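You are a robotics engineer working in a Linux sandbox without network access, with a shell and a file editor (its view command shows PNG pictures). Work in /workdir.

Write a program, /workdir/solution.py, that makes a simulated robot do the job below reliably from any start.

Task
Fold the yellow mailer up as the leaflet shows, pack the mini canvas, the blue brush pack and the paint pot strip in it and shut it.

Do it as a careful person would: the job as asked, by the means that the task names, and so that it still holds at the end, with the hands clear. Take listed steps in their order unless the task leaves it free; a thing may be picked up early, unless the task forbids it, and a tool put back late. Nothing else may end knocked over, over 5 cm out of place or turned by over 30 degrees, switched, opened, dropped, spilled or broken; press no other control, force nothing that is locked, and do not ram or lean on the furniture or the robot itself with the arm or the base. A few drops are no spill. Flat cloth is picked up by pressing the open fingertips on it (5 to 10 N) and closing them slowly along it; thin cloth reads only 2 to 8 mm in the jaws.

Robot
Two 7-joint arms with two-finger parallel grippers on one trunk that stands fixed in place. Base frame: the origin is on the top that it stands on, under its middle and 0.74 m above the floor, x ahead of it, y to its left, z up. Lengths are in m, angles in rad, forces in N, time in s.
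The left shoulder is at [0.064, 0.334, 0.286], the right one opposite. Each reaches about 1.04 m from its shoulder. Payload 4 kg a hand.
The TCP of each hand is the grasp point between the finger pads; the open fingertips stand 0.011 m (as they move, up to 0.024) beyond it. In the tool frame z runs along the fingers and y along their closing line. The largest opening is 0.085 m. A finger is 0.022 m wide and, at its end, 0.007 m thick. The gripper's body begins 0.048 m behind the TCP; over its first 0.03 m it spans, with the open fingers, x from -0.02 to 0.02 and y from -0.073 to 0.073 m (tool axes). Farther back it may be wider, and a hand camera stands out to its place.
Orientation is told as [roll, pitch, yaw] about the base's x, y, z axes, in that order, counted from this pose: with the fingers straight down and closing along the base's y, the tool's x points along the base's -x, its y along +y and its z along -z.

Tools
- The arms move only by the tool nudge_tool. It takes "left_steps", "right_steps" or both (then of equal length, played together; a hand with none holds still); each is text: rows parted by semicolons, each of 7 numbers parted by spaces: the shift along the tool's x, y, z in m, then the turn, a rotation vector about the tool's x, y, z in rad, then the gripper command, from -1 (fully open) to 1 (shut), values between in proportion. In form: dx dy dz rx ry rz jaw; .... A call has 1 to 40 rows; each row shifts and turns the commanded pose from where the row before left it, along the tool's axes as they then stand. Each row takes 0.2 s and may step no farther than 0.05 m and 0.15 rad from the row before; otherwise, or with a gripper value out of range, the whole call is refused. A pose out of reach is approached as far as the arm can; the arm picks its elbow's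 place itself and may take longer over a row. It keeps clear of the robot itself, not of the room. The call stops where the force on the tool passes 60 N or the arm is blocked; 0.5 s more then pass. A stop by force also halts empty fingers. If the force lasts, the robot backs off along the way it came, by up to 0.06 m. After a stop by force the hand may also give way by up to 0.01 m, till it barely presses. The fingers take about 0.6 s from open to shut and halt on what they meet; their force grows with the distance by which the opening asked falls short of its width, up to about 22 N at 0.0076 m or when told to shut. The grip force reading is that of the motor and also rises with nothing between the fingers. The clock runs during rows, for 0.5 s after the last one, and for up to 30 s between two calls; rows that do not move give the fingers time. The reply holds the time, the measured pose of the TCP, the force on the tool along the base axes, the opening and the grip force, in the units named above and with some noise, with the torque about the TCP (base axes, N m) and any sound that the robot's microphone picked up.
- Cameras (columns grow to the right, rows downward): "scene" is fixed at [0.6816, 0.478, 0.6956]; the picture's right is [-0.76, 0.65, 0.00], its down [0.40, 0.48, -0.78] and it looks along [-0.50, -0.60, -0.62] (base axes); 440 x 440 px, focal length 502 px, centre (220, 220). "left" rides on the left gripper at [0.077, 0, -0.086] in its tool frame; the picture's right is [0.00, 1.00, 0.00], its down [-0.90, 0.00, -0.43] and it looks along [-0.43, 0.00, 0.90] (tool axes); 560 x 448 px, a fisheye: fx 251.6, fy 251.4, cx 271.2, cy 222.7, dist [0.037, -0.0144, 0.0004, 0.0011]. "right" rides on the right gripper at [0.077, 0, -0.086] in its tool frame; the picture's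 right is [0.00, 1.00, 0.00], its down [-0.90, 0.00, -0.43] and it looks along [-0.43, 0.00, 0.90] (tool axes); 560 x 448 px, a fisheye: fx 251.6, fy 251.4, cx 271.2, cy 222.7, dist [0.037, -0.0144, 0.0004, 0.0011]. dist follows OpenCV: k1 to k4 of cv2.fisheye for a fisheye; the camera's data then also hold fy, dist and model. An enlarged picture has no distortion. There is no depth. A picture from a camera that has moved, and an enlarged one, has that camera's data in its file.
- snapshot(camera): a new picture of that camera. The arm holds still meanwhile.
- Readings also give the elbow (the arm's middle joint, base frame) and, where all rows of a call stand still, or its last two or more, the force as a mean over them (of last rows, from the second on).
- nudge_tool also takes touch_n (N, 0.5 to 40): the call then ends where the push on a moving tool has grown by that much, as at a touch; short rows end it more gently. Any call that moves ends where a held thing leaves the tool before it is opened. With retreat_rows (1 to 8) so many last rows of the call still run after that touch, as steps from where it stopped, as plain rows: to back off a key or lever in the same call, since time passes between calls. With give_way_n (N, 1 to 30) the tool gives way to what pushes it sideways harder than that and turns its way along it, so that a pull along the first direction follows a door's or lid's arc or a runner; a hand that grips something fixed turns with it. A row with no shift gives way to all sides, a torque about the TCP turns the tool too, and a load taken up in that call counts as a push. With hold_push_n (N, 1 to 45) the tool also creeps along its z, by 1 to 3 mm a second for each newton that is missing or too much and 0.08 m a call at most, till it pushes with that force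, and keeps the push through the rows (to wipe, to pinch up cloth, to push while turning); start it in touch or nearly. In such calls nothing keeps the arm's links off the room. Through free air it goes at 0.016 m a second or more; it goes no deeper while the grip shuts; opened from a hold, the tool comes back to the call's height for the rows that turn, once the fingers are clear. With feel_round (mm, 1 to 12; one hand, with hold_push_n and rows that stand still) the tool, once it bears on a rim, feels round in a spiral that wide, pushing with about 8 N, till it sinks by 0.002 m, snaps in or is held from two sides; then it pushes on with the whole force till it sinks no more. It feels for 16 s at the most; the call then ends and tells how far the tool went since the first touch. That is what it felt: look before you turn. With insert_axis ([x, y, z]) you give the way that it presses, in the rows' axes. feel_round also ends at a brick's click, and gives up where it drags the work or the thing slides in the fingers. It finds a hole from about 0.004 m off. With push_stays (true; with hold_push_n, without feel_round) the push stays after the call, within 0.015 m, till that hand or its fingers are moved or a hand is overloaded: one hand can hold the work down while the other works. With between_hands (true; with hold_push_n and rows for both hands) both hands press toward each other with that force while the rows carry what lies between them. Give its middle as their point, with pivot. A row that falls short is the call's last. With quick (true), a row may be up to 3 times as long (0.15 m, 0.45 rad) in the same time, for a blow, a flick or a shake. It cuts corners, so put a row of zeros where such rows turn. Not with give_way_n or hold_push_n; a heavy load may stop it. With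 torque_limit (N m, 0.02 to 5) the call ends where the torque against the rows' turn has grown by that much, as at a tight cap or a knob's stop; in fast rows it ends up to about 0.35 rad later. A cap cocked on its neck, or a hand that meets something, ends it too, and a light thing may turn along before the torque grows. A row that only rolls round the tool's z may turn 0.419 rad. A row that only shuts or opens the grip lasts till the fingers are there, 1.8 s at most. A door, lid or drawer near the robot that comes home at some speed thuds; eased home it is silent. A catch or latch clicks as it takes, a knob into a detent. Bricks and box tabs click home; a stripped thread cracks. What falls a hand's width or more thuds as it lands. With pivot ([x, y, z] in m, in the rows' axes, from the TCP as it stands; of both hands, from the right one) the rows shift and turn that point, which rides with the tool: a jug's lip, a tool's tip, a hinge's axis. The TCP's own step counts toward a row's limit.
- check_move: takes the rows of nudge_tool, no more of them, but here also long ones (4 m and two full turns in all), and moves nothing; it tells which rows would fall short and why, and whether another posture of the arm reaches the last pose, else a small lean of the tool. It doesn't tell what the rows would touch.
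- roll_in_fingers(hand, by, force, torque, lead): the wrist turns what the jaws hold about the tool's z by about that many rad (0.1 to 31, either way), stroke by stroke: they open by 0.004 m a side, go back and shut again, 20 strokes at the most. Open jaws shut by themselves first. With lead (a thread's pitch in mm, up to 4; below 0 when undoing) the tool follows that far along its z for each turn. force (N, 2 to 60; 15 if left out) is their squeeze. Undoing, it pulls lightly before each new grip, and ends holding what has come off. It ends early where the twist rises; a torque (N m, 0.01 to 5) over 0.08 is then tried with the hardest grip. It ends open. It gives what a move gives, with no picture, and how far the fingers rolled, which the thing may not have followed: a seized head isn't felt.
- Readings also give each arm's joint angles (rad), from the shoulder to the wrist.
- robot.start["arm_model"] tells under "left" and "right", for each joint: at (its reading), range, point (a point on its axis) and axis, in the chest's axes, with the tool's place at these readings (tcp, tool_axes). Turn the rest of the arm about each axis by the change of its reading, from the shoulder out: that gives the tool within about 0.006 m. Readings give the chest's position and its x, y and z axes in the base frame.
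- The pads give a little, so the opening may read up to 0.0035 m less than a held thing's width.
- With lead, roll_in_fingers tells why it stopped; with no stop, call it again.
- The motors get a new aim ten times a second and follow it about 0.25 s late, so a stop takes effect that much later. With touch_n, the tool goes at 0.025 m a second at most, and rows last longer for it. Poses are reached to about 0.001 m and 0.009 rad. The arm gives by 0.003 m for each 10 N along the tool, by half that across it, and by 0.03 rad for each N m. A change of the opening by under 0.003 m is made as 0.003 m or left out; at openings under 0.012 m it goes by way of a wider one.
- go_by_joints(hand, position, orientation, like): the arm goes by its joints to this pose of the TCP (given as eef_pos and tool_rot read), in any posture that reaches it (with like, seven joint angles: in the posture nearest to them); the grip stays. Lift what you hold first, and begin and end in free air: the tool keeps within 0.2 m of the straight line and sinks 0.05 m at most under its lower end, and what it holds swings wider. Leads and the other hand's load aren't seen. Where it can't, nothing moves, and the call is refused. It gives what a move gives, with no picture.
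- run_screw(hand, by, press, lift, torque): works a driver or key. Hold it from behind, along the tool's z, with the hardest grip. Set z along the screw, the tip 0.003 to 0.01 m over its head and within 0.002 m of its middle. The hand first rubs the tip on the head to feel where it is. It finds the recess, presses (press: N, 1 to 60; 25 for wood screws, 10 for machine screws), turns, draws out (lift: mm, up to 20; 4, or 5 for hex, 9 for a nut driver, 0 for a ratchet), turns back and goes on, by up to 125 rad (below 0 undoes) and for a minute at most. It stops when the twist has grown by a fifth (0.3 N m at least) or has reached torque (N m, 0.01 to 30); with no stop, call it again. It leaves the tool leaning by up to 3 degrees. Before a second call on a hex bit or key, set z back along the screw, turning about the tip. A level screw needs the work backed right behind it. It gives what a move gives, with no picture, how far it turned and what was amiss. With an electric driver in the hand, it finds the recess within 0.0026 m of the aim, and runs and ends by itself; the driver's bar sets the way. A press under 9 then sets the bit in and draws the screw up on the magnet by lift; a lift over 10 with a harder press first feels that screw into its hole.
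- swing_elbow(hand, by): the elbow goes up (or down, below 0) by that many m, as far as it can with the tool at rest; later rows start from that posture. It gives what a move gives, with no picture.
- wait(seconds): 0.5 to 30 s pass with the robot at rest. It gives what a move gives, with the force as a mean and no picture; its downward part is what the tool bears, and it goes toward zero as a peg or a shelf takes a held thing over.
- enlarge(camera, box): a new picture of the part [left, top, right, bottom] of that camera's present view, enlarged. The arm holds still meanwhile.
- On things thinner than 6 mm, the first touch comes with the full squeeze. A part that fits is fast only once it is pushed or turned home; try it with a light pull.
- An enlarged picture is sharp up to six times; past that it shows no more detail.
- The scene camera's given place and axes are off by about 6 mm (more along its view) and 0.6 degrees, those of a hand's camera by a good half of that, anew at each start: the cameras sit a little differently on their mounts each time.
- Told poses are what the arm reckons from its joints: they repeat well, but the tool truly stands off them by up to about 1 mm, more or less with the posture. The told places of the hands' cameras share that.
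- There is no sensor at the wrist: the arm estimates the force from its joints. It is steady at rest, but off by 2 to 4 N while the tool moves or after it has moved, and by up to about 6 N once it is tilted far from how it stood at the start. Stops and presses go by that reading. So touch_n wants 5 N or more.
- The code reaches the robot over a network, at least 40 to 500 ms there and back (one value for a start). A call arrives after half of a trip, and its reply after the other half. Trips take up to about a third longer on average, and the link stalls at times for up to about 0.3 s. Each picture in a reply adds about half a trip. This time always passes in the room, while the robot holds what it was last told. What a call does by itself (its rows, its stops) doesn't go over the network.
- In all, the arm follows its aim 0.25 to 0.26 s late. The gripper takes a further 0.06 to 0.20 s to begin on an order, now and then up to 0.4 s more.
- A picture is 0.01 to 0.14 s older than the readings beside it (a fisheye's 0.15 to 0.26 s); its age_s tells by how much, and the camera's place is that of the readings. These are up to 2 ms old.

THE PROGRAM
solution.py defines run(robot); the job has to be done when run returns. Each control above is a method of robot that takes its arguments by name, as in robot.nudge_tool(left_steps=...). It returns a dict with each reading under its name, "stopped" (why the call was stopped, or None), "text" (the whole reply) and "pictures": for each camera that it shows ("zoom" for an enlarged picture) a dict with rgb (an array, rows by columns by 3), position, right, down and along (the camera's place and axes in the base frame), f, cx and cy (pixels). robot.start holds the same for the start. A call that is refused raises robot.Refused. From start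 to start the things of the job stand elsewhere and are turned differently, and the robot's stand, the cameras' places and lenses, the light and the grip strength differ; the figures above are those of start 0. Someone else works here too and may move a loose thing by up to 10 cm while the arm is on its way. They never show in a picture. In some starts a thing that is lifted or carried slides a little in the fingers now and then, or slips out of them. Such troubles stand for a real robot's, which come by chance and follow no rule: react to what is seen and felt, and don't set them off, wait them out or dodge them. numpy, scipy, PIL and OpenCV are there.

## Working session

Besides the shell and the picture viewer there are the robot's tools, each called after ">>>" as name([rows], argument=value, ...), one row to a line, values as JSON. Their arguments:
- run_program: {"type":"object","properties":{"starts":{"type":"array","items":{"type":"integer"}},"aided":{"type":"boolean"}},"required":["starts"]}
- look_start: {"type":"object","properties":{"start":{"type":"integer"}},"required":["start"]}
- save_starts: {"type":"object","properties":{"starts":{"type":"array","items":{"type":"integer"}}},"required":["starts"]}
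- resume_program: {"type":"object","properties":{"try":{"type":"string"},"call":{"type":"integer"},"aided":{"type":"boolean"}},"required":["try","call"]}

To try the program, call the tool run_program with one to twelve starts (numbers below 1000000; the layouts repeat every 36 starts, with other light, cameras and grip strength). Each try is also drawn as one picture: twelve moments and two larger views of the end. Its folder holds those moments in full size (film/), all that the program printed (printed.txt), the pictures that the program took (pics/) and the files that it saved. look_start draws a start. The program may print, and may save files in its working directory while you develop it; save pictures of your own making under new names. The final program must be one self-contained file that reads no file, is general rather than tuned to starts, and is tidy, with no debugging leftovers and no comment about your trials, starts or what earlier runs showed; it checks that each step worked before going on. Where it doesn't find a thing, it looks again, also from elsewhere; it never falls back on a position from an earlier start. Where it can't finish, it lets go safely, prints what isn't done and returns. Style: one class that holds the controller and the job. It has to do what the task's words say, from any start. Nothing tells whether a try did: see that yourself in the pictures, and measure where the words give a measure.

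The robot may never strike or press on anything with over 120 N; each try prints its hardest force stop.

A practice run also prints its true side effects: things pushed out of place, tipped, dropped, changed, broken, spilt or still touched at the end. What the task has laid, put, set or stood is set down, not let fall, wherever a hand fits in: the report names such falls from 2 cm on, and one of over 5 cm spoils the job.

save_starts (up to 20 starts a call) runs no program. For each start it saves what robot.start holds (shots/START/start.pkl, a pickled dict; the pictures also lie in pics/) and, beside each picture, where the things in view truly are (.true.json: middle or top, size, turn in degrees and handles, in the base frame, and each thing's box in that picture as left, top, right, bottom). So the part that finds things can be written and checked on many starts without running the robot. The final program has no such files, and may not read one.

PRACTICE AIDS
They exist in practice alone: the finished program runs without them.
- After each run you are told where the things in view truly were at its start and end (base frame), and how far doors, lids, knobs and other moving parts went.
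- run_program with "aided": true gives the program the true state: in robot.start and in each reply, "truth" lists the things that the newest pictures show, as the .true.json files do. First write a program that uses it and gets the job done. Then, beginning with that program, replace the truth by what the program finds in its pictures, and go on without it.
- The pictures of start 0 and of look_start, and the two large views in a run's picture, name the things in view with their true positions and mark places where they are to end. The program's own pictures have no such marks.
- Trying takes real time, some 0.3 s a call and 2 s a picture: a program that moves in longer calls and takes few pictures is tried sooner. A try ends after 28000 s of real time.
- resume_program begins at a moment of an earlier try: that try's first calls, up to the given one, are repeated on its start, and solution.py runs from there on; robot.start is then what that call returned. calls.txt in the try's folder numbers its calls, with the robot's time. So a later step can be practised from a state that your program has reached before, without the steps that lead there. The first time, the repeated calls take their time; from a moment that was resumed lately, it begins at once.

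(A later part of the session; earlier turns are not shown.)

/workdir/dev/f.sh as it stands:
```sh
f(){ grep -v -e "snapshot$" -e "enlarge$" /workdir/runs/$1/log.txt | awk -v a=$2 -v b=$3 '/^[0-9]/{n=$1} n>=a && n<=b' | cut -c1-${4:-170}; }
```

>>> run_program(starts=[37,40,43,44,49,60,66,69], aided=true)

```text
start 37: the program ran to its end; ended at 340 s after 188 calls; force stops 0; side effects: none; picture: runs/045_start37/film.png
truly, at the start (base frame, m): yellow mailer middle [0.242, -0.121, 0.002], turned 80.0 degrees; mini canvas middle [0.17, 0.305, 0.008], turned -151.0 degrees; yellow mailer inside top [0.238, -0.121, 0.003], turned 80.0 degrees; blue brush pack middle [0.229, -0.551, 0.008], turned 88.0 degrees; paint pot strip middle [0.098, 0.169, 0.009], turned 122.0 degrees; yellow mailer right front ear middle [0.362, -0.011, 0.002], turned to -0.0 degrees (shut 90.0, open 0.0); yellow mailer right inner wall middle [0.279, 0.098, 0.002], turned to 0.0 degrees (shut 90.0, open 0.0); yellow mailer right wall top middle [0.272, 0.058, 0.002], turned to 0.0 degrees (shut 90.0, open 0.0); yellow mailer right outer wall middle [0.265, 0.018, 0.002], turned to -0.0 degrees (shut 90.0, open 0.0); yellow mailer front wall middle [0.342, -0.138, 0.002], turned to 0.0 degrees (shut 90.0, open 0.0); yellow mailer left front ear middle [0.319, -0.265, 0.002], turned to -0.0 degrees (shut 90.0, open 0.0); yellow mailer left inner wall middle [0.205, -0.34, 0.002], turned to 0.0 degrees (shut 90.0, open 0.0); yellow mailer right back ear middle [0.164, 0.023, 0.002], turned to 0.0 degrees (shut 90.0, open 0.0); yellow mailer left wall top middle [0.211, -0.301, 0.002], turned to 0.0 degrees (shut 90.0, open 0.0); yellow mailer left outer wall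 middle [0.218, -0.26, 0.002], turned to -0.0 degrees (shut 90.0, open 0.0); yellow mailer back wall middle [0.141, -0.104, 0.002], turned to -0.0 degrees (shut 90.0, open 0.0)
truly, at the end (base frame, m): yellow mailer middle [0.343, -0.141, 0.002], turned 90.0 degrees; mini canvas middle [0.17, 0.305, 0.008], turned -151.0 degrees; yellow mailer inside top [0.339, -0.141, 0.003], turned 90.0 degrees; blue brush pack middle [0.229, -0.551, 0.008], turned 88.0 degrees; paint pot strip middle [0.098, 0.169, 0.009], turned 122.0 degrees; yellow mailer left inner wall middle [0.344, -0.347, 0.032], turned to 52.1 degrees (shut 90.0, open 0.0); yellow mailer front wall middle [0.41, -0.14, 0.039], turned to 86.3 degrees (shut 90.0, open 0.0); yellow mailer left front ear middle [0.381, -0.241, 0.04], turned to 89.7 degrees (shut 90.0, open 0.0); yellow mailer right front ear middle [0.415, -0.012, 0.037], turned to -12.8 degrees (shut 90.0, open 0.0); yellow mailer left wall top middle [0.344, -0.323, 0.002], turned to 3.4 degrees (shut 90.0, open 0.0); yellow mailer left back ear middle [0.243, -0.242, 0.031], turned to 89.0 degrees (shut 90.0, open 0.0); yellow mailer back wall middle [0.241, -0.141, 0.002], turned to 0.0 degrees (shut 90.0, open 0.0); yellow mailer left outer wall middle [0.344, -0.282, 0.002], turned to 0.0 degrees (shut 90.0, open 0.0); yellow mailer right back ear middle [0.242, -0.012, 0.002], turned to 0.1 degrees (shut 90.0, open 0.0); yellow mailer right outer wall middle [0.343, 0.0, 0.002], turned to 0.0 degrees (shut 90.0, open 0.0); yellow mailer right wall top middle [0.342, 0.041, 0.002], turned to -0.0 degrees (shut 90.0, open 0.0)
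truly, parts that move: yellow mailer right front ear turns from 90 (shut) to 0 (open) degrees: -0 at the start, -27.9 to 0.2 on the way, -12.8 at the end; yellow mailer right inner wall turns from 90 (shut) to 0 (open) degrees: 0 at the start, 0 to 0 on the way, 0 at the end; yellow mailer right wall top turns from 90 (shut) to 0 (open) degrees: 0 at the start, 0 to 0 on the way, -0 at the end; yellow mailer right outer wall turns from 90 (shut) to 0 (open) degrees: -0 at the start, -0 to 0.1 on the way, 0 at the end; yellow mailer front wall turns from 90 (shut) to 0 (open) degrees: 0 at the start, 0 to 147 on the way, 86.3 at the end; yellow mailer left front ear turns from 90 (shut) to 0 (open) degrees: -0 at the start, -27.9 to 156 on the way, 89.7 at the end; yellow mailer left inner wall turns from 90 (shut) to 0 (open) degrees: 0 at the start, 0 to 70.4 on the way, 52.1 at the end; yellow mailer right back ear turns from 90 (shut) to 0 (open) degrees: 0 at the start, 0 to 0.1 on the way, 0.1 at the end

start 40: the program ran to its end; ended at 175 s after 74 calls; force stops 0; side effects: none; picture: runs/045_start40/film.png
truly, at the start (base frame, m): yellow mailer middle [0.157, 0.109, 0.002], turned -95.0 degrees; mini canvas middle [0.431, -0.129, 0.008], turned -9.0 degrees; yellow mailer inside top [0.161, 0.108, 0.003], turned -95.0 degrees; blue brush pack middle [0.212, 0.65, 0.008], turned -137.0 degrees; paint pot strip middle [0.07, -0.23, 0.009], turned 178.0 degrees; yellow mailer tuck flap middle [0.453, 0.084, 0.002], turned to -0.0 degrees (shut 90.0, open 0.0); leaflet middle [0.5, 0.615, 0.133], turned -93.0 degrees; yellow mailer lid middle [0.358, 0.092, 0.002], turned to -0.0 degrees (shut 90.0, open 0.0); yellow mailer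 right lid wing middle [0.348, -0.028, 0.002], turned to 0.0 degrees (shut 90.0, open 0.0); yellow mailer left lid wing middle [0.368, 0.212, 0.002], turned to 0.0 degrees (shut 90.0, open 0.0); yellow mailer back wall middle [0.258, 0.1, 0.002], turned to -0.0 degrees (shut 90.0, open 0.0); yellow mailer right back ear middle [0.246, -0.028, 0.002], turned to 0.0 degrees (shut 90.0, open 0.0); yellow mailer left back ear middle [0.267, 0.229, 0.002], turned to 0.0 degrees (shut 90.0, open 0.0); yellow mailer right outer wall middle [0.145, -0.032, 0.002], turned to -0.0 degrees (shut 90.0, open 0.0); yellow mailer left outer wall middle [0.169, 0.249, 0.002], turned to -0.0 degrees (shut 90.0, open 0.0); yellow mailer right wall top middle [0.142, -0.072, 0.002], turned to 0.0 degrees (shut 90.0, open 0.0)
truly, at the end (base frame, m): yellow mailer middle [0.157, 0.109, 0.002], turned -95.0 degrees; mini canvas middle [0.52, -0.408, 0.008], turned -89.0 degrees; yellow mailer inside top [0.161, 0.108, 0.003], turned -95.0 degrees; blue brush pack middle [0.212, 0.65, 0.008], turned -137.0 degrees; paint pot strip middle [0.297, 0.455, 0.009], turned 83.0 degrees; yellow mailer left inner wall middle [0.175, 0.33, 0.002], turned to 0.0 degrees (shut 90.0, open 0.0); leaflet middle [0.5, 0.615, 0.133], turned -93.0 degrees; yellow mailer left wall top middle [0.172, 0.29, 0.002], turned to 0.0 degrees (shut 90.0, open 0.0); yellow mailer left back ear middle [0.267, 0.229, 0.002], turned to 0.0 degrees (shut 90.0, open 0.0); yellow mailer left outer wall middle [0.169, 0.249, 0.002], turned to -0.0 degrees (shut 90.0, open 0.0); yellow mailer left lid wing middle [0.368, 0.212, 0.002], turned to 0.0 degrees (shut 90.0, open 0.0); yellow mailer left front ear middle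 [0.068, 0.246, 0.002], turned to -0.0 degrees (shut 90.0, open 0.0); yellow mailer back wall middle [0.258, 0.1, 0.002], turned to -0.0 degrees (shut 90.0, open 0.0); yellow mailer lid middle [0.358, 0.092, 0.002], turned to -0.0 degrees (shut 90.0, open 0.0)
truly, parts that move: yellow mailer tuck flap turns from 90 (shut) to 0 (open) degrees: -0 at the start, -0 to -0 on the way, -0 at the end; yellow mailer lid turns from 90 (shut) to 0 (open) degrees: -0 at the start, -0 to -0 on the way, -0 at the end; yellow mailer right lid wing turns from 90 (shut) to 0 (open) degrees: 0 at the start, 0 to 0 on the way, 0 at the end; yellow mailer left lid wing turns from 90 (shut) to 0 (open) degrees: 0 at the start, 0 to 0 on the way, 0 at the end; yellow mailer back wall turns from 90 (shut) to 0 (open) degrees: -0 at the start, -0 to -0 on the way, -0 at the end; yellow mailer right back ear turns from 90 (shut) to 0 (open) degrees: 0 at the start, 0 to 0 on the way, 0 at the end; yellow mailer left back ear turns from 90 (shut) to 0 (open) degrees: 0 at the start, 0 to 0 on the way, 0 at the end; yellow mailer right outer wall turns from 90 (shut) to 0 (open) degrees: -0 at the start, -0 to -0 on the way, -0 at the end

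start 43: the program ran to its end; ended at 178 s after 82 calls; force stops 0; side effects: none; picture: runs/045_start43/film.png
truly, at the start (base frame, m): yellow mailer middle [0.265, -0.14, 0.002], turned 92.0 degrees; mini canvas middle [0.324, 0.194, 0.008], turned -138.0 degrees; yellow mailer inside top [0.261, -0.141, 0.003], turned 92.0 degrees; blue brush pack middle [0.186, -0.63, 0.008], turned 108.0 degrees; paint pot strip middle [0.041, 0.128, 0.009], turned -30.0 degrees; yellow mailer right front ear middle [0.362, -0.009, 0.002], turned to -0.0 degrees (shut 90.0, open 0.0); yellow mailer front wall middle [0.367, -0.137, 0.002], turned to 0.0 degrees (shut 90.0, open 0.0); yellow mailer right outer wall middle [0.261, 0.001, 0.002], turned to -0.0 degrees (shut 90.0, open 0.0); yellow mailer right wall top middle [0.26, 0.041, 0.002], turned to 0.0 degrees (shut 90.0, open 0.0); yellow mailer right inner wall middle [0.259, 0.082, 0.002], turned to 0.0 degrees (shut 90.0, open 0.0); yellow mailer right back ear middle [0.161, -0.015, 0.002], turned to 0.0 degrees (shut 90.0, open 0.0); yellow mailer left front ear middle [0.369, -0.266, 0.002], turned to -0.0 degrees (shut 90.0, open 0.0); yellow mailer back wall middle [0.164, -0.143, 0.002], turned to -0.0 degrees (shut 90.0, open 0.0); yellow mailer left inner wall middle [0.272, -0.362, 0.002], turned to 0.0 degrees (shut 90.0, open 0.0); yellow mailer left wall top middle [0.271, -0.322, 0.002], turned to 0.0 degrees (shut 90.0, open 0.0); yellow mailer left outer wall middle [0.269, -0.281, 0.002], turned to -0.0 degrees (shut 90.0, open 0.0)
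truly, at the end (base frame, m): yellow mailer middle [0.376, -0.141, 0.002], turned 94.0 degrees; mini canvas middle [0.26, 0.215, 0.008], turned -89.0 degrees; yellow mailer inside top [0.372, -0.141, 0.003], turned 94.0 degrees; blue brush pack middle [0.186, -0.63, 0.008], turned 108.0 degrees; paint pot strip middle [0.041, 0.128, 0.009], turned -30.0 degrees; yellow mailer right inner wall middle [0.362, 0.081, 0.002], turned to 0.0 degrees (shut 90.0, open 0.0); yellow mailer right wall top middle [0.364, 0.041, 0.002], turned to 0.0 degrees (shut 90.0, open 0.0); yellow mailer right back ear middle [0.268, -0.019, 0.002], turned to 0.2 degrees (shut 90.0, open 0.0); yellow mailer right outer wall middle [0.367, 0.0, 0.002], turned to 0.0 degrees (shut 90.0, open 0.0); yellow mailer right front ear middle [0.468, -0.006, 0.002], turned to 0.2 degrees (shut 90.0, open 0.0); yellow mailer right lid wing middle [0.167, -0.034, 0.002], turned to 0.2 degrees (shut 90.0, open 0.0); yellow mailer front wall middle [0.477, -0.134, 0.002], turned to 0.1 degrees (shut 90.0, open 0.0); yellow mailer back wall middle [0.275, -0.148, 0.002], turned to 0.0 degrees (shut 90.0, open 0.0)
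truly, parts that move: yellow mailer right front ear turns from 90 (shut) to 0 (open) degrees: -0 at the start, -0 to 0.2 on the way, 0.2 at the end; yellow mailer front wall turns from 90 (shut) to 0 (open) degrees: 0 at the start, 0 to 0.1 on the way, 0.1 at the end; yellow mailer right outer wall turns from 90 (shut) to 0 (open) degrees: -0 at the start, -0 to -0 on the way, 0 at the end; yellow mailer right wall top turns from 90 (shut) to 0 (open) degrees: 0 at the start, 0 to 0 on the way, 0 at the end; yellow mailer right inner wall turns from 90 (shut) to 0 (open) degrees: 0 at the start, 0 to 0 on the way, 0 at the end; yellow mailer right back ear turns from 90 (shut) to 0 (open) degrees: 0 at the start, 0 to 0.2 on the way, 0.2 at the end; yellow mailer left front ear turns from 90 (shut) to 0 (open) degrees: -0 at the start, -0 to -0 on the way, 0 at the end; yellow mailer back wall turns from 90 (shut) to 0 (open) degrees: -0 at the start, -0 to -0 on the way, 0 at the end

start 44: the program ran to its end; ended at 152 s after 54 calls; force stops 0; side effects: none; picture: runs/045_start44/film.png
truly, at the start (base frame, m): yellow mailer middle [0.345, -0.197, 0.002], turned 94.0 degrees; mini canvas middle [0.012, 0.147, 0.008], turned 63.0 degrees; yellow mailer inside top [0.341, -0.198, 0.003], turned 94.0 degrees; blue brush pack middle [0.234, -0.572, 0.008], turned 86.0 degrees; paint pot strip middle [0.278, 0.128, 0.009], turned -149.0 degrees; yellow mailer right front ear middle [0.436, -0.062, 0.002], turned to -0.0 degrees (shut 90.0, open 0.0); yellow mailer left inner wall middle [0.361, -0.419, 0.002], turned to 0.0 degrees (shut 90.0, open 0.0); yellow mailer left wall top middle [0.358, -0.379, 0.002], turned to 0.0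 degrees (shut 90.0, open 0.0); yellow mailer front wall middle [0.446, -0.19, 0.002], turned to 0.0 degrees (shut 90.0, open 0.0); yellow mailer right wall top middle [0.332, -0.016, 0.002], turned to 0.0 degrees (shut 90.0, open 0.0); yellow mailer right outer wall middle [0.335, -0.057, 0.002], turned to -0.0 degrees (shut 90.0, open 0.0); yellow mailer right inner wall middle [0.329, 0.024, 0.002], turned to 0.0 degrees (shut 90.0, open 0.0); yellow mailer left outer wall middle [0.355, -0.338, 0.002], turned to -0.0 degrees (shut 90.0, open 0.0); yellow mailer left front ear middle [0.454, -0.319, 0.002], turned to -0.0 degrees (shut 90.0, open 0.0); yellow mailer left back ear middle [0.254, -0.333, 0.002], turned to 0.0 degrees (shut 90.0, open 0.0); yellow mailer right back ear middle [0.236, -0.076, 0.002], turned to 0.0 degrees (shut 90.0, open 0.0)
truly, at the end (base frame, m): yellow mailer middle [0.345, -0.197, 0.002], turned 94.0 degrees; mini canvas middle [0.012, 0.147, 0.008], turned 63.0 degrees; yellow mailer inside top [0.341, -0.198, 0.003], turned 94.0 degrees; blue brush pack middle [0.234, -0.572, 0.008], turned 86.0 degrees; paint pot strip middle [0.199, 0.157, 0.009], turned -90.0 degrees; yellow mailer right inner wall middle [0.329, 0.024, 0.002], turned to 0.0 degrees (shut 90.0, open 0.0); yellow mailer right wall top middle [0.332, -0.016, 0.002], turned to 0.0 degrees (shut 90.0, open 0.0); yellow mailer right outer wall middle [0.335, -0.057, 0.002], turned to -0.0 degrees (shut 90.0, open 0.0); yellow mailer right front ear middle [0.436, -0.062, 0.002], turned to -0.0 degrees (shut 90.0, open 0.0); yellow mailer right back ear middle [0.236, -0.076, 0.002], turned to 0.0 degrees (shut 90.0, open 0.0); yellow mailer right lid wing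 middle [0.135, -0.092, 0.002], turned to 0.0 degrees (shut 90.0, open 0.0); yellow mailer front wall middle [0.446, -0.19, 0.002], turned to 0.0 degrees (shut 90.0, open 0.0)
truly, parts that move: yellow mailer right front ear turns from 90 (shut) to 0 (open) degrees: -0 at the start, -0 to -0 on the way, -0 at the end; yellow mailer left inner wall turns from 90 (shut) to 0 (open) degrees: 0 at the start, 0 to 0 on the way, 0 at the end; yellow mailer left wall top turns from 90 (shut) to 0 (open) degrees: 0 at the start, 0 to 0 on the way, 0 at the end; yellow mailer front wall turns from 90 (shut) to 0 (open) degrees: 0 at the start, 0 to 0 on the way, 0 at the end; yellow mailer right wall top turns from 90 (shut) to 0 (open) degrees: 0 at the start, 0 to 0 on the way, 0 at the end; yellow mailer right outer wall turns from 90 (shut) to 0 (open) degrees: -0 at the start, -0 to -0 on the way, -0 at the end; yellow mailer right inner wall turns from 90 (shut) to 0 (open) degrees: 0 at the start, 0 to 0 on the way, 0 at the end; yellow mailer left outer wall turns from 90 (shut) to 0 (open) degrees: -0 at the start, -0 to -0 on the way, -0 at the end

start 49: the program ran to its end; ended at 1079 s after 537 calls; force stops 0; side effects: none; picture: runs/045_start49/film.png
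truly, at the start (base frame, m): yellow mailer middle [0.205, 0.135, 0.002], turned -58.0 degrees; mini canvas middle [0.241, -0.249, 0.008], turned 165.0 degrees; yellow mailer inside top [0.209, 0.137, 0.003], turned -58.0 degrees; blue brush pack middle [0.041, 0.644, 0.008], turned 139.0 degrees; paint pot strip middle [0.122, -0.157, 0.009], turned -125.0 degrees; leaflet middle [0.403, 0.598, 0.133], turned -96.0 degrees; yellow mailer right back ear middle [0.359, 0.079, 0.002], turned to 0.0 degrees (shut 90.0, open 0.0); yellow mailer right wall top middle [0.302, -0.019, 0.002], turned to 0.0 degrees (shut 90.0, open 0.0); yellow mailer right outer wall middle [0.28, 0.015, 0.002], turned to -0.0 degrees (shut 90.0, open 0.0); yellow mailer right inner wall middle [0.323, -0.054, 0.002], turned to 0.0 degrees (shut 90.0, open 0.0); yellow mailer right lid wing middle [0.44, 0.14, 0.002], turned to 0.0 degrees (shut 90.0, open 0.0); yellow mailer back wall middle [0.292, 0.189, 0.002], turned to -0.0 degrees (shut 90.0, open 0.0); yellow mailer right front ear middle [0.189, -0.028, 0.002], turned to -0.0 degrees (shut 90.0, open 0.0); yellow mailer lid middle [0.376, 0.242, 0.002], turned to -0.0 degrees (shut 90.0, open 0.0); yellow mailer left lid wing middle [0.312, 0.344, 0.002], turned to 0.0 degrees (shut 90.0, open 0.0); yellow mailer front wall middle [0.12, 0.081, 0.002], turned to 0.0 degrees (shut 90.0, open 0.0)
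truly, at the end (base frame, m): yellow mailer left wall top middle [0.299, -0.342, 0.077], turned to 88.4 degrees (shut 90.0, open 0.0); yellow mailer right wall top middle [0.299, -0.141, 0.077], turned to 85.3 degrees (shut 90.0, open 0.0); leaflet middle [0.463, -0.77, 0.133], turned -90.0 degrees; yellow mailer left outer wall middle [0.299, -0.345, 0.039], turned to 89.6 degrees (shut 90.0, open 0.0); yellow mailer right outer wall middle [0.299, -0.138, 0.039], turned to 89.7 degrees (shut 90.0, open 0.0); yellow mailer left lid wing middle [0.298, -0.33, 0.046], turned to 96.9 degrees (shut 90.0, open 0.0); yellow mailer left inner wall middle [0.299, -0.338, 0.04], turned to 91.1 degrees (shut 90.0, open 0.0); yellow mailer right inner wall middle [0.299, -0.145, 0.04], turned to 94.1 degrees (shut 90.0, open 0.0); yellow mailer right lid wing middle [0.298, -0.153, 0.046], turned to 96.7 degrees (shut 90.0, open 0.0); yellow mailer lid middle [0.299, -0.241, 0.074], turned to 91.1 degrees (shut 90.0, open 0.0); yellow mailer front wall middle [0.363, -0.241, 0.039], turned to 89.3 degrees (shut 90.0, open 0.0); canvas ledge middle [0.144, -0.685, 0.011], turned -180.0 degrees; yellow mailer back wall middle [0.235, -0.241, 0.039], turned to 91.0 degrees (shut 90.0, open 0.0); easel head rail middle [0.144, -0.76, 0.007], turned 0.0 degrees
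truly, parts that move: yellow mailer right back ear turns from 90 (shut) to 0 (open) degrees: 0 at the start, 0 to 163.7 on the way, 89.6 at the end; yellow mailer right wall top turns from 90 (shut) to 0 (open) degrees: 0 at the start, 0 to 86.9 on the way, 85.3 at the end; yellow mailer right outer wall turns from 90 (shut) to 0 (open) degrees: -0 at the start, -0 to 90.4 on the way, 89.7 at the end; yellow mailer right inner wall turns from 90 (shut) to 0 (open) degrees: 0 at the start, 0 to 124.8 on the way, 94.1 at the end; yellow mailer right lid wing turns from 90 (shut) to 0 (open) degrees: 0 at the start, 0 to 169.3 on the way, 96.7 at the end; yellow mailer back wall turns from 90 (shut) to 0 (open) degrees: -0 at the start, -0.5 to 91 on the way, 91 at the end; yellow mailer right front ear turns from 90 (shut) to 0 (open) degrees: -0 at the start, -25.6 to 154.9 on the way, 89.6 at the end; yellow mailer lid turns from 90 (shut) to 0 (open) degrees: -0 at the start, -54.8 to 91.1 on the way, 91.1 at the end

start 60: the program ran to its end; ended at 168 s after 73 calls; force stops 0; side effects: none; picture: runs/045_start60/film.png
truly, at the start (base frame, m): yellow mailer middle [0.192, -0.088, 0.002], turned 67.0 degrees; mini canvas middle [-0.003, 0.204, 0.008], turned -159.0 degrees; yellow mailer inside top [0.188, -0.086, 0.003], turned 67.0 degrees; blue brush pack middle [0.301, -0.429, 0.008], turned -155.0 degrees; paint pot strip middle [0.248, 0.214, 0.009], turned 128.0 degrees; yellow mailer right front ear middle [0.335, -0.008, 0.002], turned to -0.0 degrees (shut 90.0, open 0.0); yellow mailer right inner wall middle [0.279, 0.117, 0.002], turned to 0.0 degrees (shut 90.0, open 0.0); yellow mailer right wall top middle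 [0.263, 0.08, 0.002], turned to 0.0 degrees (shut 90.0, open 0.0); yellow mailer right outer wall middle [0.247, 0.042, 0.002], turned to -0.0 degrees (shut 90.0, open 0.0); yellow mailer front wall middle [0.285, -0.127, 0.002], turned to 0.0 degrees (shut 90.0, open 0.0); yellow mailer left front ear middle [0.234, -0.246, 0.002], turned to -0.0 degrees (shut 90.0, open 0.0); yellow mailer right back ear middle [0.15, 0.07, 0.002], turned to 0.0 degrees (shut 90.0, open 0.0); yellow mailer back wall middle [0.099, -0.048, 0.002], turned to -0.0 degrees (shut 90.0, open 0.0); yellow mailer left wall top middle [0.121, -0.255, 0.002], turned to 0.0 degrees (shut 90.0, open 0.0); yellow mailer left inner wall middle [0.105, -0.292, 0.002], turned to 0.0 degrees (shut 90.0, open 0.0); yellow mailer left outer wall middle [0.137, -0.218, 0.002], turned to -0.0 degrees (shut 90.0, open 0.0)
truly, at the end (base frame, m): yellow mailer middle [0.189, -0.09, 0.002], turned 68.0 degrees; mini canvas middle [-0.003, 0.204, 0.008], turned -159.0 degrees; yellow mailer inside top [0.185, -0.089, 0.003], turned 68.0 degrees; blue brush pack middle [0.281, -0.506, 0.008], turned 135.0 degrees; paint pot strip middle [0.295, 0.234, 0.009], turned 2.0 degrees; yellow mailer right inner wall middle [0.274, 0.115, 0.002], turned to 0.0 degrees (shut 90.0, open 0.0); yellow mailer right wall top middle [0.258, 0.078, 0.002], turned to 0.0 degrees (shut 90.0, open 0.0); yellow mailer right outer wall middle [0.243, 0.04, 0.002], turned to 0.0 degrees (shut 90.0, open 0.0); yellow mailer right back ear middle [0.145, 0.067, 0.002], turned to 0.0 degrees (shut 90.0, open 0.0); yellow mailer right front ear middle [0.331, -0.009, 0.002], turned to 0.0 degrees (shut 90.0, open 0.0); yellow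 mailer right lid wing middle [0.048, 0.098, 0.002], turned to 0.0 degrees (shut 90.0, open 0.0); yellow mailer back wall middle [0.095, -0.052, 0.002], turned to 0.0 degrees (shut 90.0, open 0.0); yellow mailer front wall middle [0.283, -0.129, 0.002], turned to 0.0 degrees (shut 90.0, open 0.0); yellow mailer lid middle [0.003, -0.014, 0.002], turned to -0.0 degrees (shut 90.0, open 0.0)
truly, parts that move: yellow mailer right front ear turns from 90 (shut) to 0 (open) degrees: -0 at the start, -0 to -0 on the way, 0 at the end; yellow mailer right inner wall turns from 90 (shut) to 0 (open) degrees: 0 at the start, 0 to 0 on the way, 0 at the end; yellow mailer right wall top turns from 90 (shut) to 0 (open) degrees: 0 at the start, 0 to 0 on the way, 0 at the end; yellow mailer right outer wall turns from 90 (shut) to 0 (open) degrees: -0 at the start, -0 to -0 on the way, 0 at the end; yellow mailer front wall turns from 90 (shut) to 0 (open) degrees: 0 at the start, 0 to 0 on the way, 0 at the end; yellow mailer left front ear turns from 90 (shut) to 0 (open) degrees: -0 at the start, -0 to -0 on the way, -0 at the end; yellow mailer right back ear turns from 90 (shut) to 0 (open) degrees: 0 at the start, 0 to 0 on the way, 0 at the end; yellow mailer back wall turns from 90 (shut) to 0 (open) degrees: -0 at the start, -0 to -0 on the way, 0 at the end

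start 66: the program ran to its end; ended at 904 s after 500 calls; force stops 0; side effects: none; picture: runs/045_start66/film.png
truly, at the start (base frame, m): yellow mailer middle [0.201, -0.171, 0.002], turned 71.0 degrees; mini canvas middle [0.06, 0.161, 0.008], turned -119.0 degrees; yellow mailer inside top [0.197, -0.169, 0.003], turned 71.0 degrees; blue brush pack middle [0.324, -0.505, 0.008], turned 75.0 degrees; paint pot strip middle [0.294, 0.168, 0.009], turned -70.0 degrees; yellow mailer right front ear middle [0.337, -0.08, 0.002], turned to -0.0 degrees (shut 90.0, open 0.0); yellow mailer right inner wall middle [0.272, 0.04, 0.002], turned to 0.0 degrees (shut 90.0, open 0.0); yellow mailer right wall top middle [0.259, 0.002, 0.002], turned to 0.0 degrees (shut 90.0, open 0.0); yellow mailer right outer wall middle [0.246, -0.037, 0.002], turned to -0.0 degrees (shut 90.0, open 0.0); yellow mailer front wall middle [0.297, -0.203, 0.002], turned to 0.0 degrees (shut 90.0, open 0.0); yellow mailer left front ear middle [0.255, -0.325, 0.002], turned to -0.0 degrees (shut 90.0, open 0.0)
truly, at the end (base frame, m): yellow mailer middle [0.298, -0.242, 0.002], turned 91.0 degrees; yellow mailer left wall top middle [0.299, -0.342, 0.077], turned to 89.2 degrees (shut 90.0, open 0.0); yellow mailer right wall top middle [0.297, -0.142, 0.076], turned to 91.3 degrees (shut 90.0, open 0.0); yellow mailer left outer wall middle [0.299, -0.346, 0.039], turned to 89.6 degrees (shut 90.0, open 0.0); yellow mailer right outer wall middle [0.297, -0.139, 0.039], turned to 89.7 degrees (shut 90.0, open 0.0); yellow mailer left inner wall middle [0.299, -0.338, 0.04], turned to 90.2 degrees (shut 90.0, open 0.0); yellow mailer left lid wing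 middle [0.298, -0.33, 0.046], turned to 98.5 degrees (shut 90.0, open 0.0); yellow mailer right lid wing middle [0.296, -0.154, 0.046], turned to 97.7 degrees (shut 90.0, open 0.0); yellow mailer right inner wall middle [0.297, -0.146, 0.039], turned to 88.1 degrees (shut 90.0, open 0.0); yellow mailer lid middle [0.298, -0.242, 0.074], turned to 91.2 degrees (shut 90.0, open 0.0); yellow mailer front wall middle [0.362, -0.241, 0.039], turned to 89.4 degrees (shut 90.0, open 0.0); yellow mailer tuck flap middle [0.359, -0.241, 0.038], turned to 88.5 degrees (shut 90.0, open 0.0); yellow mailer back wall middle [0.235, -0.243, 0.039], turned to 90.9 degrees (shut 90.0, open 0.0)
truly, parts that move: yellow mailer right front ear turns from 90 (shut) to 0 (open) degrees: -0 at the start, -26.6 to 156.2 on the way, 89.7 at the end; yellow mailer right inner wall turns from 90 (shut) to 0 (open) degrees: 0 at the start, 0 to 109.6 on the way, 88.1 at the end; yellow mailer right wall top turns from 90 (shut) to 0 (open) degrees: 0 at the start, -0.1 to 92.7 on the way, 91.3 at the end; yellow mailer right outer wall turns from 90 (shut) to 0 (open) degrees: -0 at the start, -0 to 90.4 on the way, 89.7 at the end; yellow mailer front wall turns from 90 (shut) to 0 (open) degrees: 0 at the start, 0 to 146.2 on the way, 89.4 at the end; yellow mailer left front ear turns from 90 (shut) to 0 (open) degrees: -0 at the start, -26.6 to 156.5 on the way, 89.6 at the end; yellow mailer left inner wall turns from 90 (shut) to 0 (open) degrees: 0 at the start, 0 to 111.2 on the way, 90.2 at the end; yellow mailer left wall top turns from 90 (shut) to 0 (open) degrees: 0 at the start, 0 to 91.6 on the way, 89.2 at the end

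start 69: the program ran to its end; ended at 555 s after 271 calls; force stops 0; side effects: kit box flap is still touched; picture: runs/045_start69/film.png
truly, at the start (base frame, m): yellow mailer middle [0.163, -0.17, 0.002], turned -88.0 degrees; mini canvas middle [0.348, -0.404, 0.008], turned 148.0 degrees; yellow mailer inside top [0.167, -0.169, 0.003], turned -88.0 degrees; blue brush pack middle [0.215, 0.231, 0.008], turned 123.0 degrees; paint pot strip middle [0.07, -0.551, 0.009], turned -44.0 degrees; yellow mailer left lid wing middle [0.361, -0.043, 0.002], turned to 0.0 degrees (shut 90.0, open 0.0); yellow mailer left back ear middle [0.259, -0.037, 0.002], turned to 0.0 degrees (shut 90.0, open 0.0); yellow mailer lid middle [0.365, -0.163, 0.002], turned to -0.0 degrees (shut 90.0, open 0.0); yellow mailer tuck flap middle [0.461, -0.16, 0.002], turned to -0.0 degrees (shut 90.0, open 0.0); yellow mailer back wall middle [0.265, -0.166, 0.002], turned to -0.0 degrees (shut 90.0, open 0.0); yellow mailer left outer wall middle [0.159, -0.029, 0.002], turned to -0.0 degrees (shut 90.0, open 0.0); yellow mailer left wall top middle [0.157, 0.012, 0.002], turned to 0.0 degrees (shut 90.0, open 0.0); yellow mailer left inner wall middle [0.156, 0.052, 0.002], turned to 0.0 degrees (shut 90.0, open 0.0); leaflet middle [0.435, 0.295, 0.133], turned -86.0 degrees; yellow mailer right lid wing middle [0.369, -0.283, 0.002], turned to 0.0 degrees (shut 90.0, open 0.0); yellow mailer right back ear middle [0.268, -0.295, 0.002], turned to 0.0 degrees (shut 90.0, open 0.0)
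truly, at the end (base frame, m): yellow mailer middle [0.41, -0.295, 0.002], turned 78.0 degrees; mini canvas middle [0.242, -0.585, 0.008], turned 135.0 degrees; yellow mailer inside top [0.406, -0.294, 0.003], turned 78.0 degrees; blue brush pack middle [0.215, 0.231, 0.008], turned 123.0 degrees; paint pot strip middle [0.07, -0.551, 0.009], turned -44.0 degrees; yellow mailer right front ear middle [0.47, -0.206, 0.041], turned to 90.0 degrees (shut 90.0, open 0.0); yellow mailer right back ear middle [0.367, -0.184, 0.048], turned to 90.2 degrees (shut 90.0, open 0.0); yellow mailer right wall top middle [0.445, -0.134, 0.051], turned to 0.7 degrees (shut 90.0, open 0.0); yellow mailer right outer wall middle [0.438, -0.166, 0.025], turned to 38.7 degrees (shut 90.0, open 0.0); yellow mailer right inner wall middle [0.451, -0.109, 0.081], turned to 10.5 degrees (shut 90.0, open 0.0); yellow mailer front wall middle [0.477, -0.31, 0.039], turned to 82.9 degrees (shut 90.0, open 0.0); yellow mailer back wall middle [0.323, -0.276, 0.03], turned to 49.9 degrees (shut 90.0, open 0.0); yellow mailer right lid wing middle [0.268, -0.141, 0.081], turned to 0.2 degrees (shut 90.0, open 0.0); yellow mailer lid middle [0.243, -0.258, 0.08], turned to -29.8 degrees (shut 90.0, open 0.0); yellow mailer left front ear middle [0.427, -0.401, 0.041], turned to 89.9 degrees (shut 90.0, open 0.0); yellow mailer left back ear middle [0.325, -0.379, 0.048], turned to 90.3 degrees (shut 90.0, open 0.0)
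truly, parts that move: yellow mailer left lid wing turns from 90 (shut) to 0 (open) degrees: 0 at the start, 0 to 0.2 on the way, 0.2 at the end; yellow mailer left back ear turns from 90 (shut) to 0 (open) degrees: 0 at the start, 0 to 165.3 on the way, 90.3 at the end; yellow mailer lid turns from 90 (shut) to 0 (open) degrees: -0 at the start, -29.8 to 0.3 on the way, -29.8 at the end; yellow mailer tuck flap turns from 90 (shut) to 0 (open) degrees: -0 at the start, -0 to 0.1 on the way, 0.1 at the end; yellow mailer back wall turns from 90 (shut) to 0 (open) degrees: -0 at the start, -0.4 to 88 on the way, 49.9 at the end; yellow mailer left outer wall turns from 90 (shut) to 0 (open) degrees: -0 at the start, -0 to 88.7 on the way, 42.7 at the end; yellow mailer left wall top turns from 90 (shut) to 0 (open) degrees: 0 at the start, 0 to 17.6 on the way, 4.2 at the end; yellow mailer left inner wall turns from 90 (shut) to 0 (open) degrees: 0 at the start, 0 to 18.1 on the way, 14.3 at the end
```

```bash
cd /workdir; bash dev/s.sh 045 12 | grep -v -e DONE -e "Not done" -e raise_elbow
```

```text
== /workdir/runs/045_start37
159 FIT approach<lift_edge<bend_side 205 [ 0.1 -1.   0.4] lwt 9/3 liw 10/47
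169 FIT measure<measure<fold_tray 259 [ 1.4 -1.7  0.6] low 51/0 lwt 8/3 liw 10/50
169 FIT measure<measure<fold_tray 273 [ 1.2 -1.8  0.6] low 4/0 lwt 8/3 liw 10/50
169 MEASURE ('outer', -1) 4 true 0.0 [9307, 768, 0, 1149, 6065, 8272, 9301, 9516, 10012, 10415, 10721, 10878, 10887, 10840]
173 FIT approach<lift_edge<bend_side 210 [ 0.8 -1.   0.4] lwt 9/3 liw 10/50
183 FIT measure<measure<fold_tray 250 [ 1.2 -1.3  0.4] low 50/0 lwt 9/2 liw 10/52
183 FIT measure<measure<fold_tray 264 [ 1.  -1.3  0.4] low 3/0 lwt 9/2 liw 10/52
183 MEASURE ('outer', -1) 3 true 0.0 [8736, 1030, 0, 954, 5591, 7682, 8738, 8964, 9492, 9892, 10209, 10288, 10281, 10236]
183 RuntimeError: the fold ('outer', -1) does not stay
188 real 735
== /workdir/runs/045_start40
35 CHOSE right [ 0.432 -0.131  0.023] ((0, 0, 0),) n 18 top 0.32
42 CHOSE right [ 0.52  -0.405  0.32 ] (([ 0.52  , -0.405 ,  4.7124]),) n 12 top 0.32
56 CHOSE right [ 0.073 -0.224  0.028] ((0, 45, 20),) n 23 top 0.32
64 CHOSE right [0.305 0.452 0.32 ] (([0.3   , 0.455 , 1.5708]),) n 23 top 0.32
71 171 rise<hover R tip[-364 108 241] e[3 0 -64] F[1 1 2] w52.4 STOP stopped in row 4 (right hand): the arm was blocked (hand on the other arm); the commanded pose is now
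71 RuntimeError: the right hand was stopped in row 4 (right hand): the arm was blocked (hand on the other arm); the commanded pose is now the measured one
74 175 rise<let_go R tip[-357 108 251] e[2 0 -57] F[2 -1 1] w72.4 STOP stopped in row 2 (right hand): the arm was blocked (hand on the other arm); the commanded pose is n
74 real 292
== /workdir/runs/045_start43
65 CHOSE right [0.325 0.195 0.023] ((, 0, 0),) n 26 top 0.32
72 CHOSE right [0.26  0.215 0.32 ] (([0.26  , 0.215 , 4.7124]),) n 9 top 0.32
79 176 rise<hover R tip[362 94 255] e[0 0 -52] F[2 -1 2] w78.9 ['right hand out of reach, approached as far as the arm can: row 3 (row 3: the arm would meet the other arm
79 RuntimeError: the right hand fell short
82 178 rise<let_go R tip[362 93 256] e[0 0 -52] F[2 -1 2] w84.7 ['right hand out of reach, approached as far as the arm can: row 1 (row 1: the arm would meet the other ar
82 real 302
== /workdir/runs/045_start44
28 FIND blue brush pack 0.99 [ 438. -415.  270.] [204. 157.   4.]
34 FIND blue brush pack 1.05 [ 236. -557.   86.] [ 2. 15. -0.]
37 CHOSE right [0.267 0.121 0.027] ((, 0, 0),) n 26 top 0.32
44 CHOSE right [0.2  0.14 0.32] (([0.2   , 0.155 , 4.7124]),) n 11 top 0.32
51 148 rise<hover R tip[347 122 288] e[0 0 -11] F[0 4 -1] w52.4 ['right hand out of reach, approached as far as the arm can: row 4 (row 4: the arm would meet the other ar
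51 RuntimeError: the right hand fell short
54 152 rise<let_go R tip[347 121 293] e[0 0 -12] F[-1 3 -1] w72.5 ['right hand out of reach, approached as far as the arm can: row 1 (row 1: the arm would meet the other 
54 real 249
== /workdir/runs/045_start49
388 CHOSE left [0.56  0.395 0.023] ((, 0, 0),) n 15 top 0.32
410 CHOSE left [0.046 0.645 0.026] ((0, 0, 0),) n 18 top 0.32
433 CHOSE left [0.211 0.561 0.027] ((0, 0, 0),) n 10 top 0.32
537 real 2238
== /workdir/runs/045_start60
36 CHOSE right [ 0.302 -0.428  0.026] ((, 0, 0),) n 7 top 0.32
43 CHOSE right [ 0.28  -0.505  0.32 ] (([ 0.28  , -0.505 ,  2.3562]),) n 11 top 0.32
57 CHOSE right [0.239 0.226 0.027] ((0, 0, 0),) n 28 top 0.32
64 CHOSE right [0.315 0.235 0.32 ] (([0.3  , 0.235, 0.   ]),) n 21 top 0.32
70 166 hover<withdraw L tip[410 -48 309] e[61 8 0] F[-1 -1 -1] w85.0 ['left hand out of reach, approached as far as the arm can: row 10 (row 10: the arm would meet the ot
70 RuntimeError: the left hand fell short
73 168 rise<let_go R tip[342 15 165] e[0 1 -139] F[-1 0 1] w72.0 ['right hand out of reach, approached as far as the arm can: row 1 (row 1: the arm would meet the other a
73 real 283
== /workdir/runs/045_start66
342 CHOSE right [0.06  0.163 0.023] ((, 0, 0),) n 31 top 0.32
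348 641 pick<pack R tip[400 244 20] e[-1 3 1] F[0 0 -1] w13.7 STOP stopped in row 2 (right hand): the held thing left the tool; the commanded pose is now the measured one
349 641 pick<pack R tip[400 243 21] e[-1 2 2] F[-1 0 -1] w0.0 STOP stopped in row 1 (right hand): the held thing left the tool; the commanded pose is now the measured one
354 CHOSE right [0.06  0.161 0.023] ((, 0, 0),) n 31 top 0.32
376 CHOSE right [ 0.3   -0.563  0.026] ((, 0, 0),) n 9 top 0.32
398 CHOSE left [0.332 0.286 0.027] ((0, 0, 0),) n 14 top 0.32
500 real 1858
== /workdir/runs/045_start69
44 CHOSE right [ 0.24  -0.585  0.32 ] (([ 0.24  , -0.585 ,  2.3562]),) n 12 top 0.32
258 FIT measure<measure<raise_back_wall 108 [-0.4 -0.7  0.1] bw 57/33 rwt 4/1 riw 7/11 lfe 86/90
258 FIT measure<measure<raise_back_wall 146 [-0.3 -1.1  0.2] bw 11/33 rwt 4/1 riw 7/11 lfe 86/90
258 MEASURE back 11 true 32.9 [19418, 5662, 0, 401, 4693, 12559, 17998, 19648, 19401, 19296, 22483, 28517, 39550, 47812]
266 FIT measure<measure<raise_back_wall 168 [-0.9 -0.8 -0.1] bw 73/88 rwt 4/1 riw 7/10 lfe 86/90 liw 10/14
266 MEASURE back 73 true 88.0 [2730, 33122, 29305, 23935, 17299, 9107, 1271, 916, 0, 884, 2821, 3325, 3360, 3075]
266 RuntimeError: the back wall did not come up
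271 real 1070
```

```bash
cd /workdir; . dev/f.sh; f 045_start37 128 170 200; echo; f 045_start69 240 270 200
```

```text
131 260 approach<lift_edge R tip[-178 95 10] e[0 0 0] F[-2 -1 1] w0.0
132 262 lift_edge<fold_back_ear R tip[-171 95 1] e[-5 0 2] F[-17 -1 9] w0.0
133 265 lift_edge<fold_back_ear R tip[-159 95 36] e[-2 0 2] F[-10 1 4] w0.0 lbe=36 box(343, -141, 90, 0)
134 268 overbend<fold_back_ear R tip[-66 96 16] e[0 0 1] F[-2 -1 2] w0.0 lbe=164
135 269 overbend<fold_back_ear wait
136 271 overbend<fold_back_ear R tip[-111 94 48] e[0 -1 1] F[-1 -1 0] w0.0 lbe=90
137 272 fold_back_ear<fold_tray R tip[-124 94 48] e[1 -1 1] F[-1 -1 1] w0.0
138 274 rise<fold_tray R tip[-125 95 178] e[0 0 1] F[-1 -1 1] w0.0
FIT measure<measure<fold_tray 275 [ 0.2 -0.1 -0. ] 
MEASURE ('back ear', -1) 86 true 89.1 [0, 4836, 4717, 4291, 3578, 2668, 1693, 752, 399, 91, 144, 591, 655, 777]
142 276 approach<lift_edge R tip[-277 0 175] e[0 -1 -1] F[0 -1 1] w0.0
FIT approach<lift_edge<bend_side 245 [-0.3 -0.3  0.1] 
146 279 approach<lift_edge R tip[-276 -1 8] e[1 -1 0] F[-1 0 1] w0.0
147 281 lift_edge<bend_side R tip[-269 -2 0] e[-4 -2 3] F[-11 1 10] w0.0
148 284 lift_edge<bend_side R tip[-255 -3 45] e[-4 -2 2] F[-12 -1 6] w0.0 liw=22 lwt=15
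149 287 bend_side<fold_tray R tip[-110 0 54] e[1 0 0] F[0 -1 0] w0.0 low=2 liw=66 lwt=5 box(343, -140, 90, 0)
150 290 bend_side<fold_tray wait liw=62
151 292 bend_side<fold_tray R tip[-220 -1 61] e[0 -1 1] F[-1 0 0] w0.0 liw=46 lwt=3 low=0
152 293 rise<fold_tray R tip[-219 0 179] e[1 0 0] F[-1 -1 -2] w0.0
FIT measure<measure<fold_tray 256 [ 0.4 -1.4  0.5] low 50/0 lwt 9/3 liw 10/47
FIT measure<measure<fold_tray 269 [ 0.2 -1.5  0.5] low 4/0 lwt 8/3 liw 10/47
MEASURE ('outer', -1) 4 true 0.0 [9968, 623, 0, 2192, 6797, 8981, 9971, 10205, 10736, 11133, 11449, 11579, 11543, 11497]
156 295 approach<lift_edge R tip[-278 -1 175] e[-1 -1 -1] F[-2 0 1] w0.0
FIT approach<lift_edge<bend_side 205 [ 0.1 -1.   0.4] lwt 9/3 liw 10/47
160 299 approach<lift_edge R tip[-276 2 8] e[1 2 0] F[-1 -1 1] w0.0
161 300 lift_edge<bend_side R tip[-267 1 0] e[-2 1 3] F[-7 -1 8] w0.0
162 303 lift_edge<bend_side R tip[-248 1 43] e[0 1 0] F[-1 -1 -1] w0.0
163 306 bend_side<fold_tray R tip[-111 1 54] e[1 1 0] F[-1 -2 -1] w0.0 low=2 liw=67 lwt=5
164 309 bend_side<fold_tray wait box(343, -141, 90, 0)
165 311 bend_side<fold_tray R tip[-219 1 61] e[1 1 1] F[0 -1 0] w0.0 liw=47 lwt=3 low=0
166 312 rise<fold_tray R tip[-220 1 180] e[0 1 1] F[-1 -1 -1] w0.0 liw=50
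FIT measure<measure<fold_tray 259 [ 1.4 -1.7  0.6] low 51/0 lwt 8/3 liw 10/50
FIT measure<measure<fold_tray 273 [ 1.2 -1.8  0.6] low 4/0 lwt 8/3 liw 10/50
MEASURE ('outer', -1) 4 true 0.0 [9307, 768, 0, 1149, 6065, 8272, 9301, 9516, 10012, 10415, 10721, 10878, 10887, 10840]
170 315 approach<lift_edge R tip[-278 -1 176] e[-1 -1 0] F[0 0 0] w0.0
FIT approach<lift_edge<bend_side 210 [ 0.8 -1.   0.4] lwt 9/3 liw 10/50

240 506 unwind<hover go_by_joints left [0.5 0.4 -0.5 1.4 0.2 1.4 -0.9] -> [0.9 0.3 0.1 1.4 -0. 1.4 -0.7]
241 507 rise<approach R tip[-25 39 74] e[-1 0 -115] F[5 1 0] w84.7 STOP stopped in row 3 (right hand): the held thing left the tool; the commanded pose is now the measured one
242 508 rise<approach R tip[-24 38 189] e[0 0 1] F[2 0 0] w84.7
243 510 approach<hold_floor R tip[-25 -8 179] e[0 0 -1] F[2 1 2] w54.7
FIT approach<hold_floor<fold_tray 534 [-0.5 -0.7 -0. ] rwt 4/1 riw 6/11 lfe 86/90 liw 11/14
247 514 approach<hold_floor R tip[-25 -8 8] e[0 0 0] F[4 0 1] w54.7
248 517 press<hold_floor R tip[-25 -8 2] e[0 0 -6] F[3 4 28] w55.9
249 519 approach<raise_back_wall L tip[99 116 177] e[0 0 0] F[-1 0 -1] w39.9
FIT approach<raise_back_wall<fold_tray 372 [-1.4 -0.7 -0.4] rwt 4/1 riw 6/11 lfe 86/90 liw 10/14
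253 523 approach<raise_back_wall L tip[100 117 47] e[0 1 -1] F[-1 1 -1] w39.9
254 525 raise_back_wall<fold_tray L tip[100 117 46] e[0 0 -1] F[-1 1 -2] w3.0
255 533 raise_back_wall<fold_tray L tip[103 47 67] e[3 14 6] F[13 20 12] w5.7 rbe=93 bw=32 box(403, -293, 81, 0)
258 533 measure<measure enlarge box(403, -294, 81, 0)
FIT measure<measure<raise_back_wall 108 [-0.4 -0.7  0.1] bw 57/33 rwt 4/1 riw 7/11 lfe 86/90
FIT measure<measure<raise_back_wall 146 [-0.3 -1.1  0.2] bw 11/33 rwt 4/1 riw 7/11 lfe 86/90
MEASURE back 11 true 32.9 [19418, 5662, 0, 401, 4693, 12559, 17998, 19648, 19401, 19296, 22483, 28517, 39550, 47812]
259 538 raise_back_wall<fold_tray L tip[102 13 52] e[2 2 7] F[6 6 12] w3.0 rbe=88 bw=80 box(408, -296, 78, 0)
FIT measure<measure<raise_back_wall 133 [ 0.3 -1.4  0.1] bw 89/80 riw 6/10 lfe 86/90 liw 11/14
FIT measure<measure<raise_back_wall 149 [ 0.2 -1.7  0.2] bw 76/80 riw 6/10 lfe 86/90 liw 11/14
MEASURE back 76 true 79.9 [2753, 32589, 28714, 23071, 16469, 8511, 946, 485, 0, 790, 2896, 3180, 2892, 3268]
263 543 raise_back_wall<fold_tray L tip[100 17 45] e[0 7 2] F[0 12 4] w2.7 rbe=90 bw=88
FIT measure<measure<raise_back_wall 162 [-0.4 -0.8 -0.1] rwt 4/1 riw 7/10 lfe 86/90 liw 10/14
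FIT measure<measure<raise_back_wall 168 [-0.9 -0.8 -0.1] bw 73/88 rwt 4/1 riw 7/10 lfe 86/90 liw 10/14
MEASURE back 73 true 88.0 [2730, 33122, 29305, 23935, 17299, 9107, 1271, 916, 0, 884, 2821, 3325, 3360, 3075]
FAILED Traceback (most recent call last):
  File "/workdir/dev/job.py", line 1174, in work
    step()
    ~~~~^^
  File "/workdir/dev/job.py", line 1158, in fold
    self.fold_tray(route[-1])
    ~~~~~~~~~~~~~~^^^^^^^^^^^
  File "/workdir/dev/job.py", line 770, in fold_tray
    self.raise_back_wall()
    ~~~~~~~~~~~~~~~~~~~~^^
  File "/workdir/dev/job.py", line 705, in raise_back_wall
    raise RuntimeError('the back wall did not come up')
RuntimeError: the back wall did not come up

267 548 grip<let_go L tip[101 16 46] e[0 0 1] F[1 2 -1] w22.8 bw=51
268 549 rise<let_go L tip[101 11 93] e[0 -4 -2] F[1 1 -2] w22.8
269 551 grip<let_go R tip[-20 10 1] e[0 6 -7] F[2 -4 16] w77.9
270 552 rise<let_go R tip[-21 12 80] e[-2 8 -225] F[3 0 -2] w75.2 STOP stopped in row 3 (right hand): the held thing left the tool; the commanded pose is now the measured one box(409, -295, 78, 0)
```

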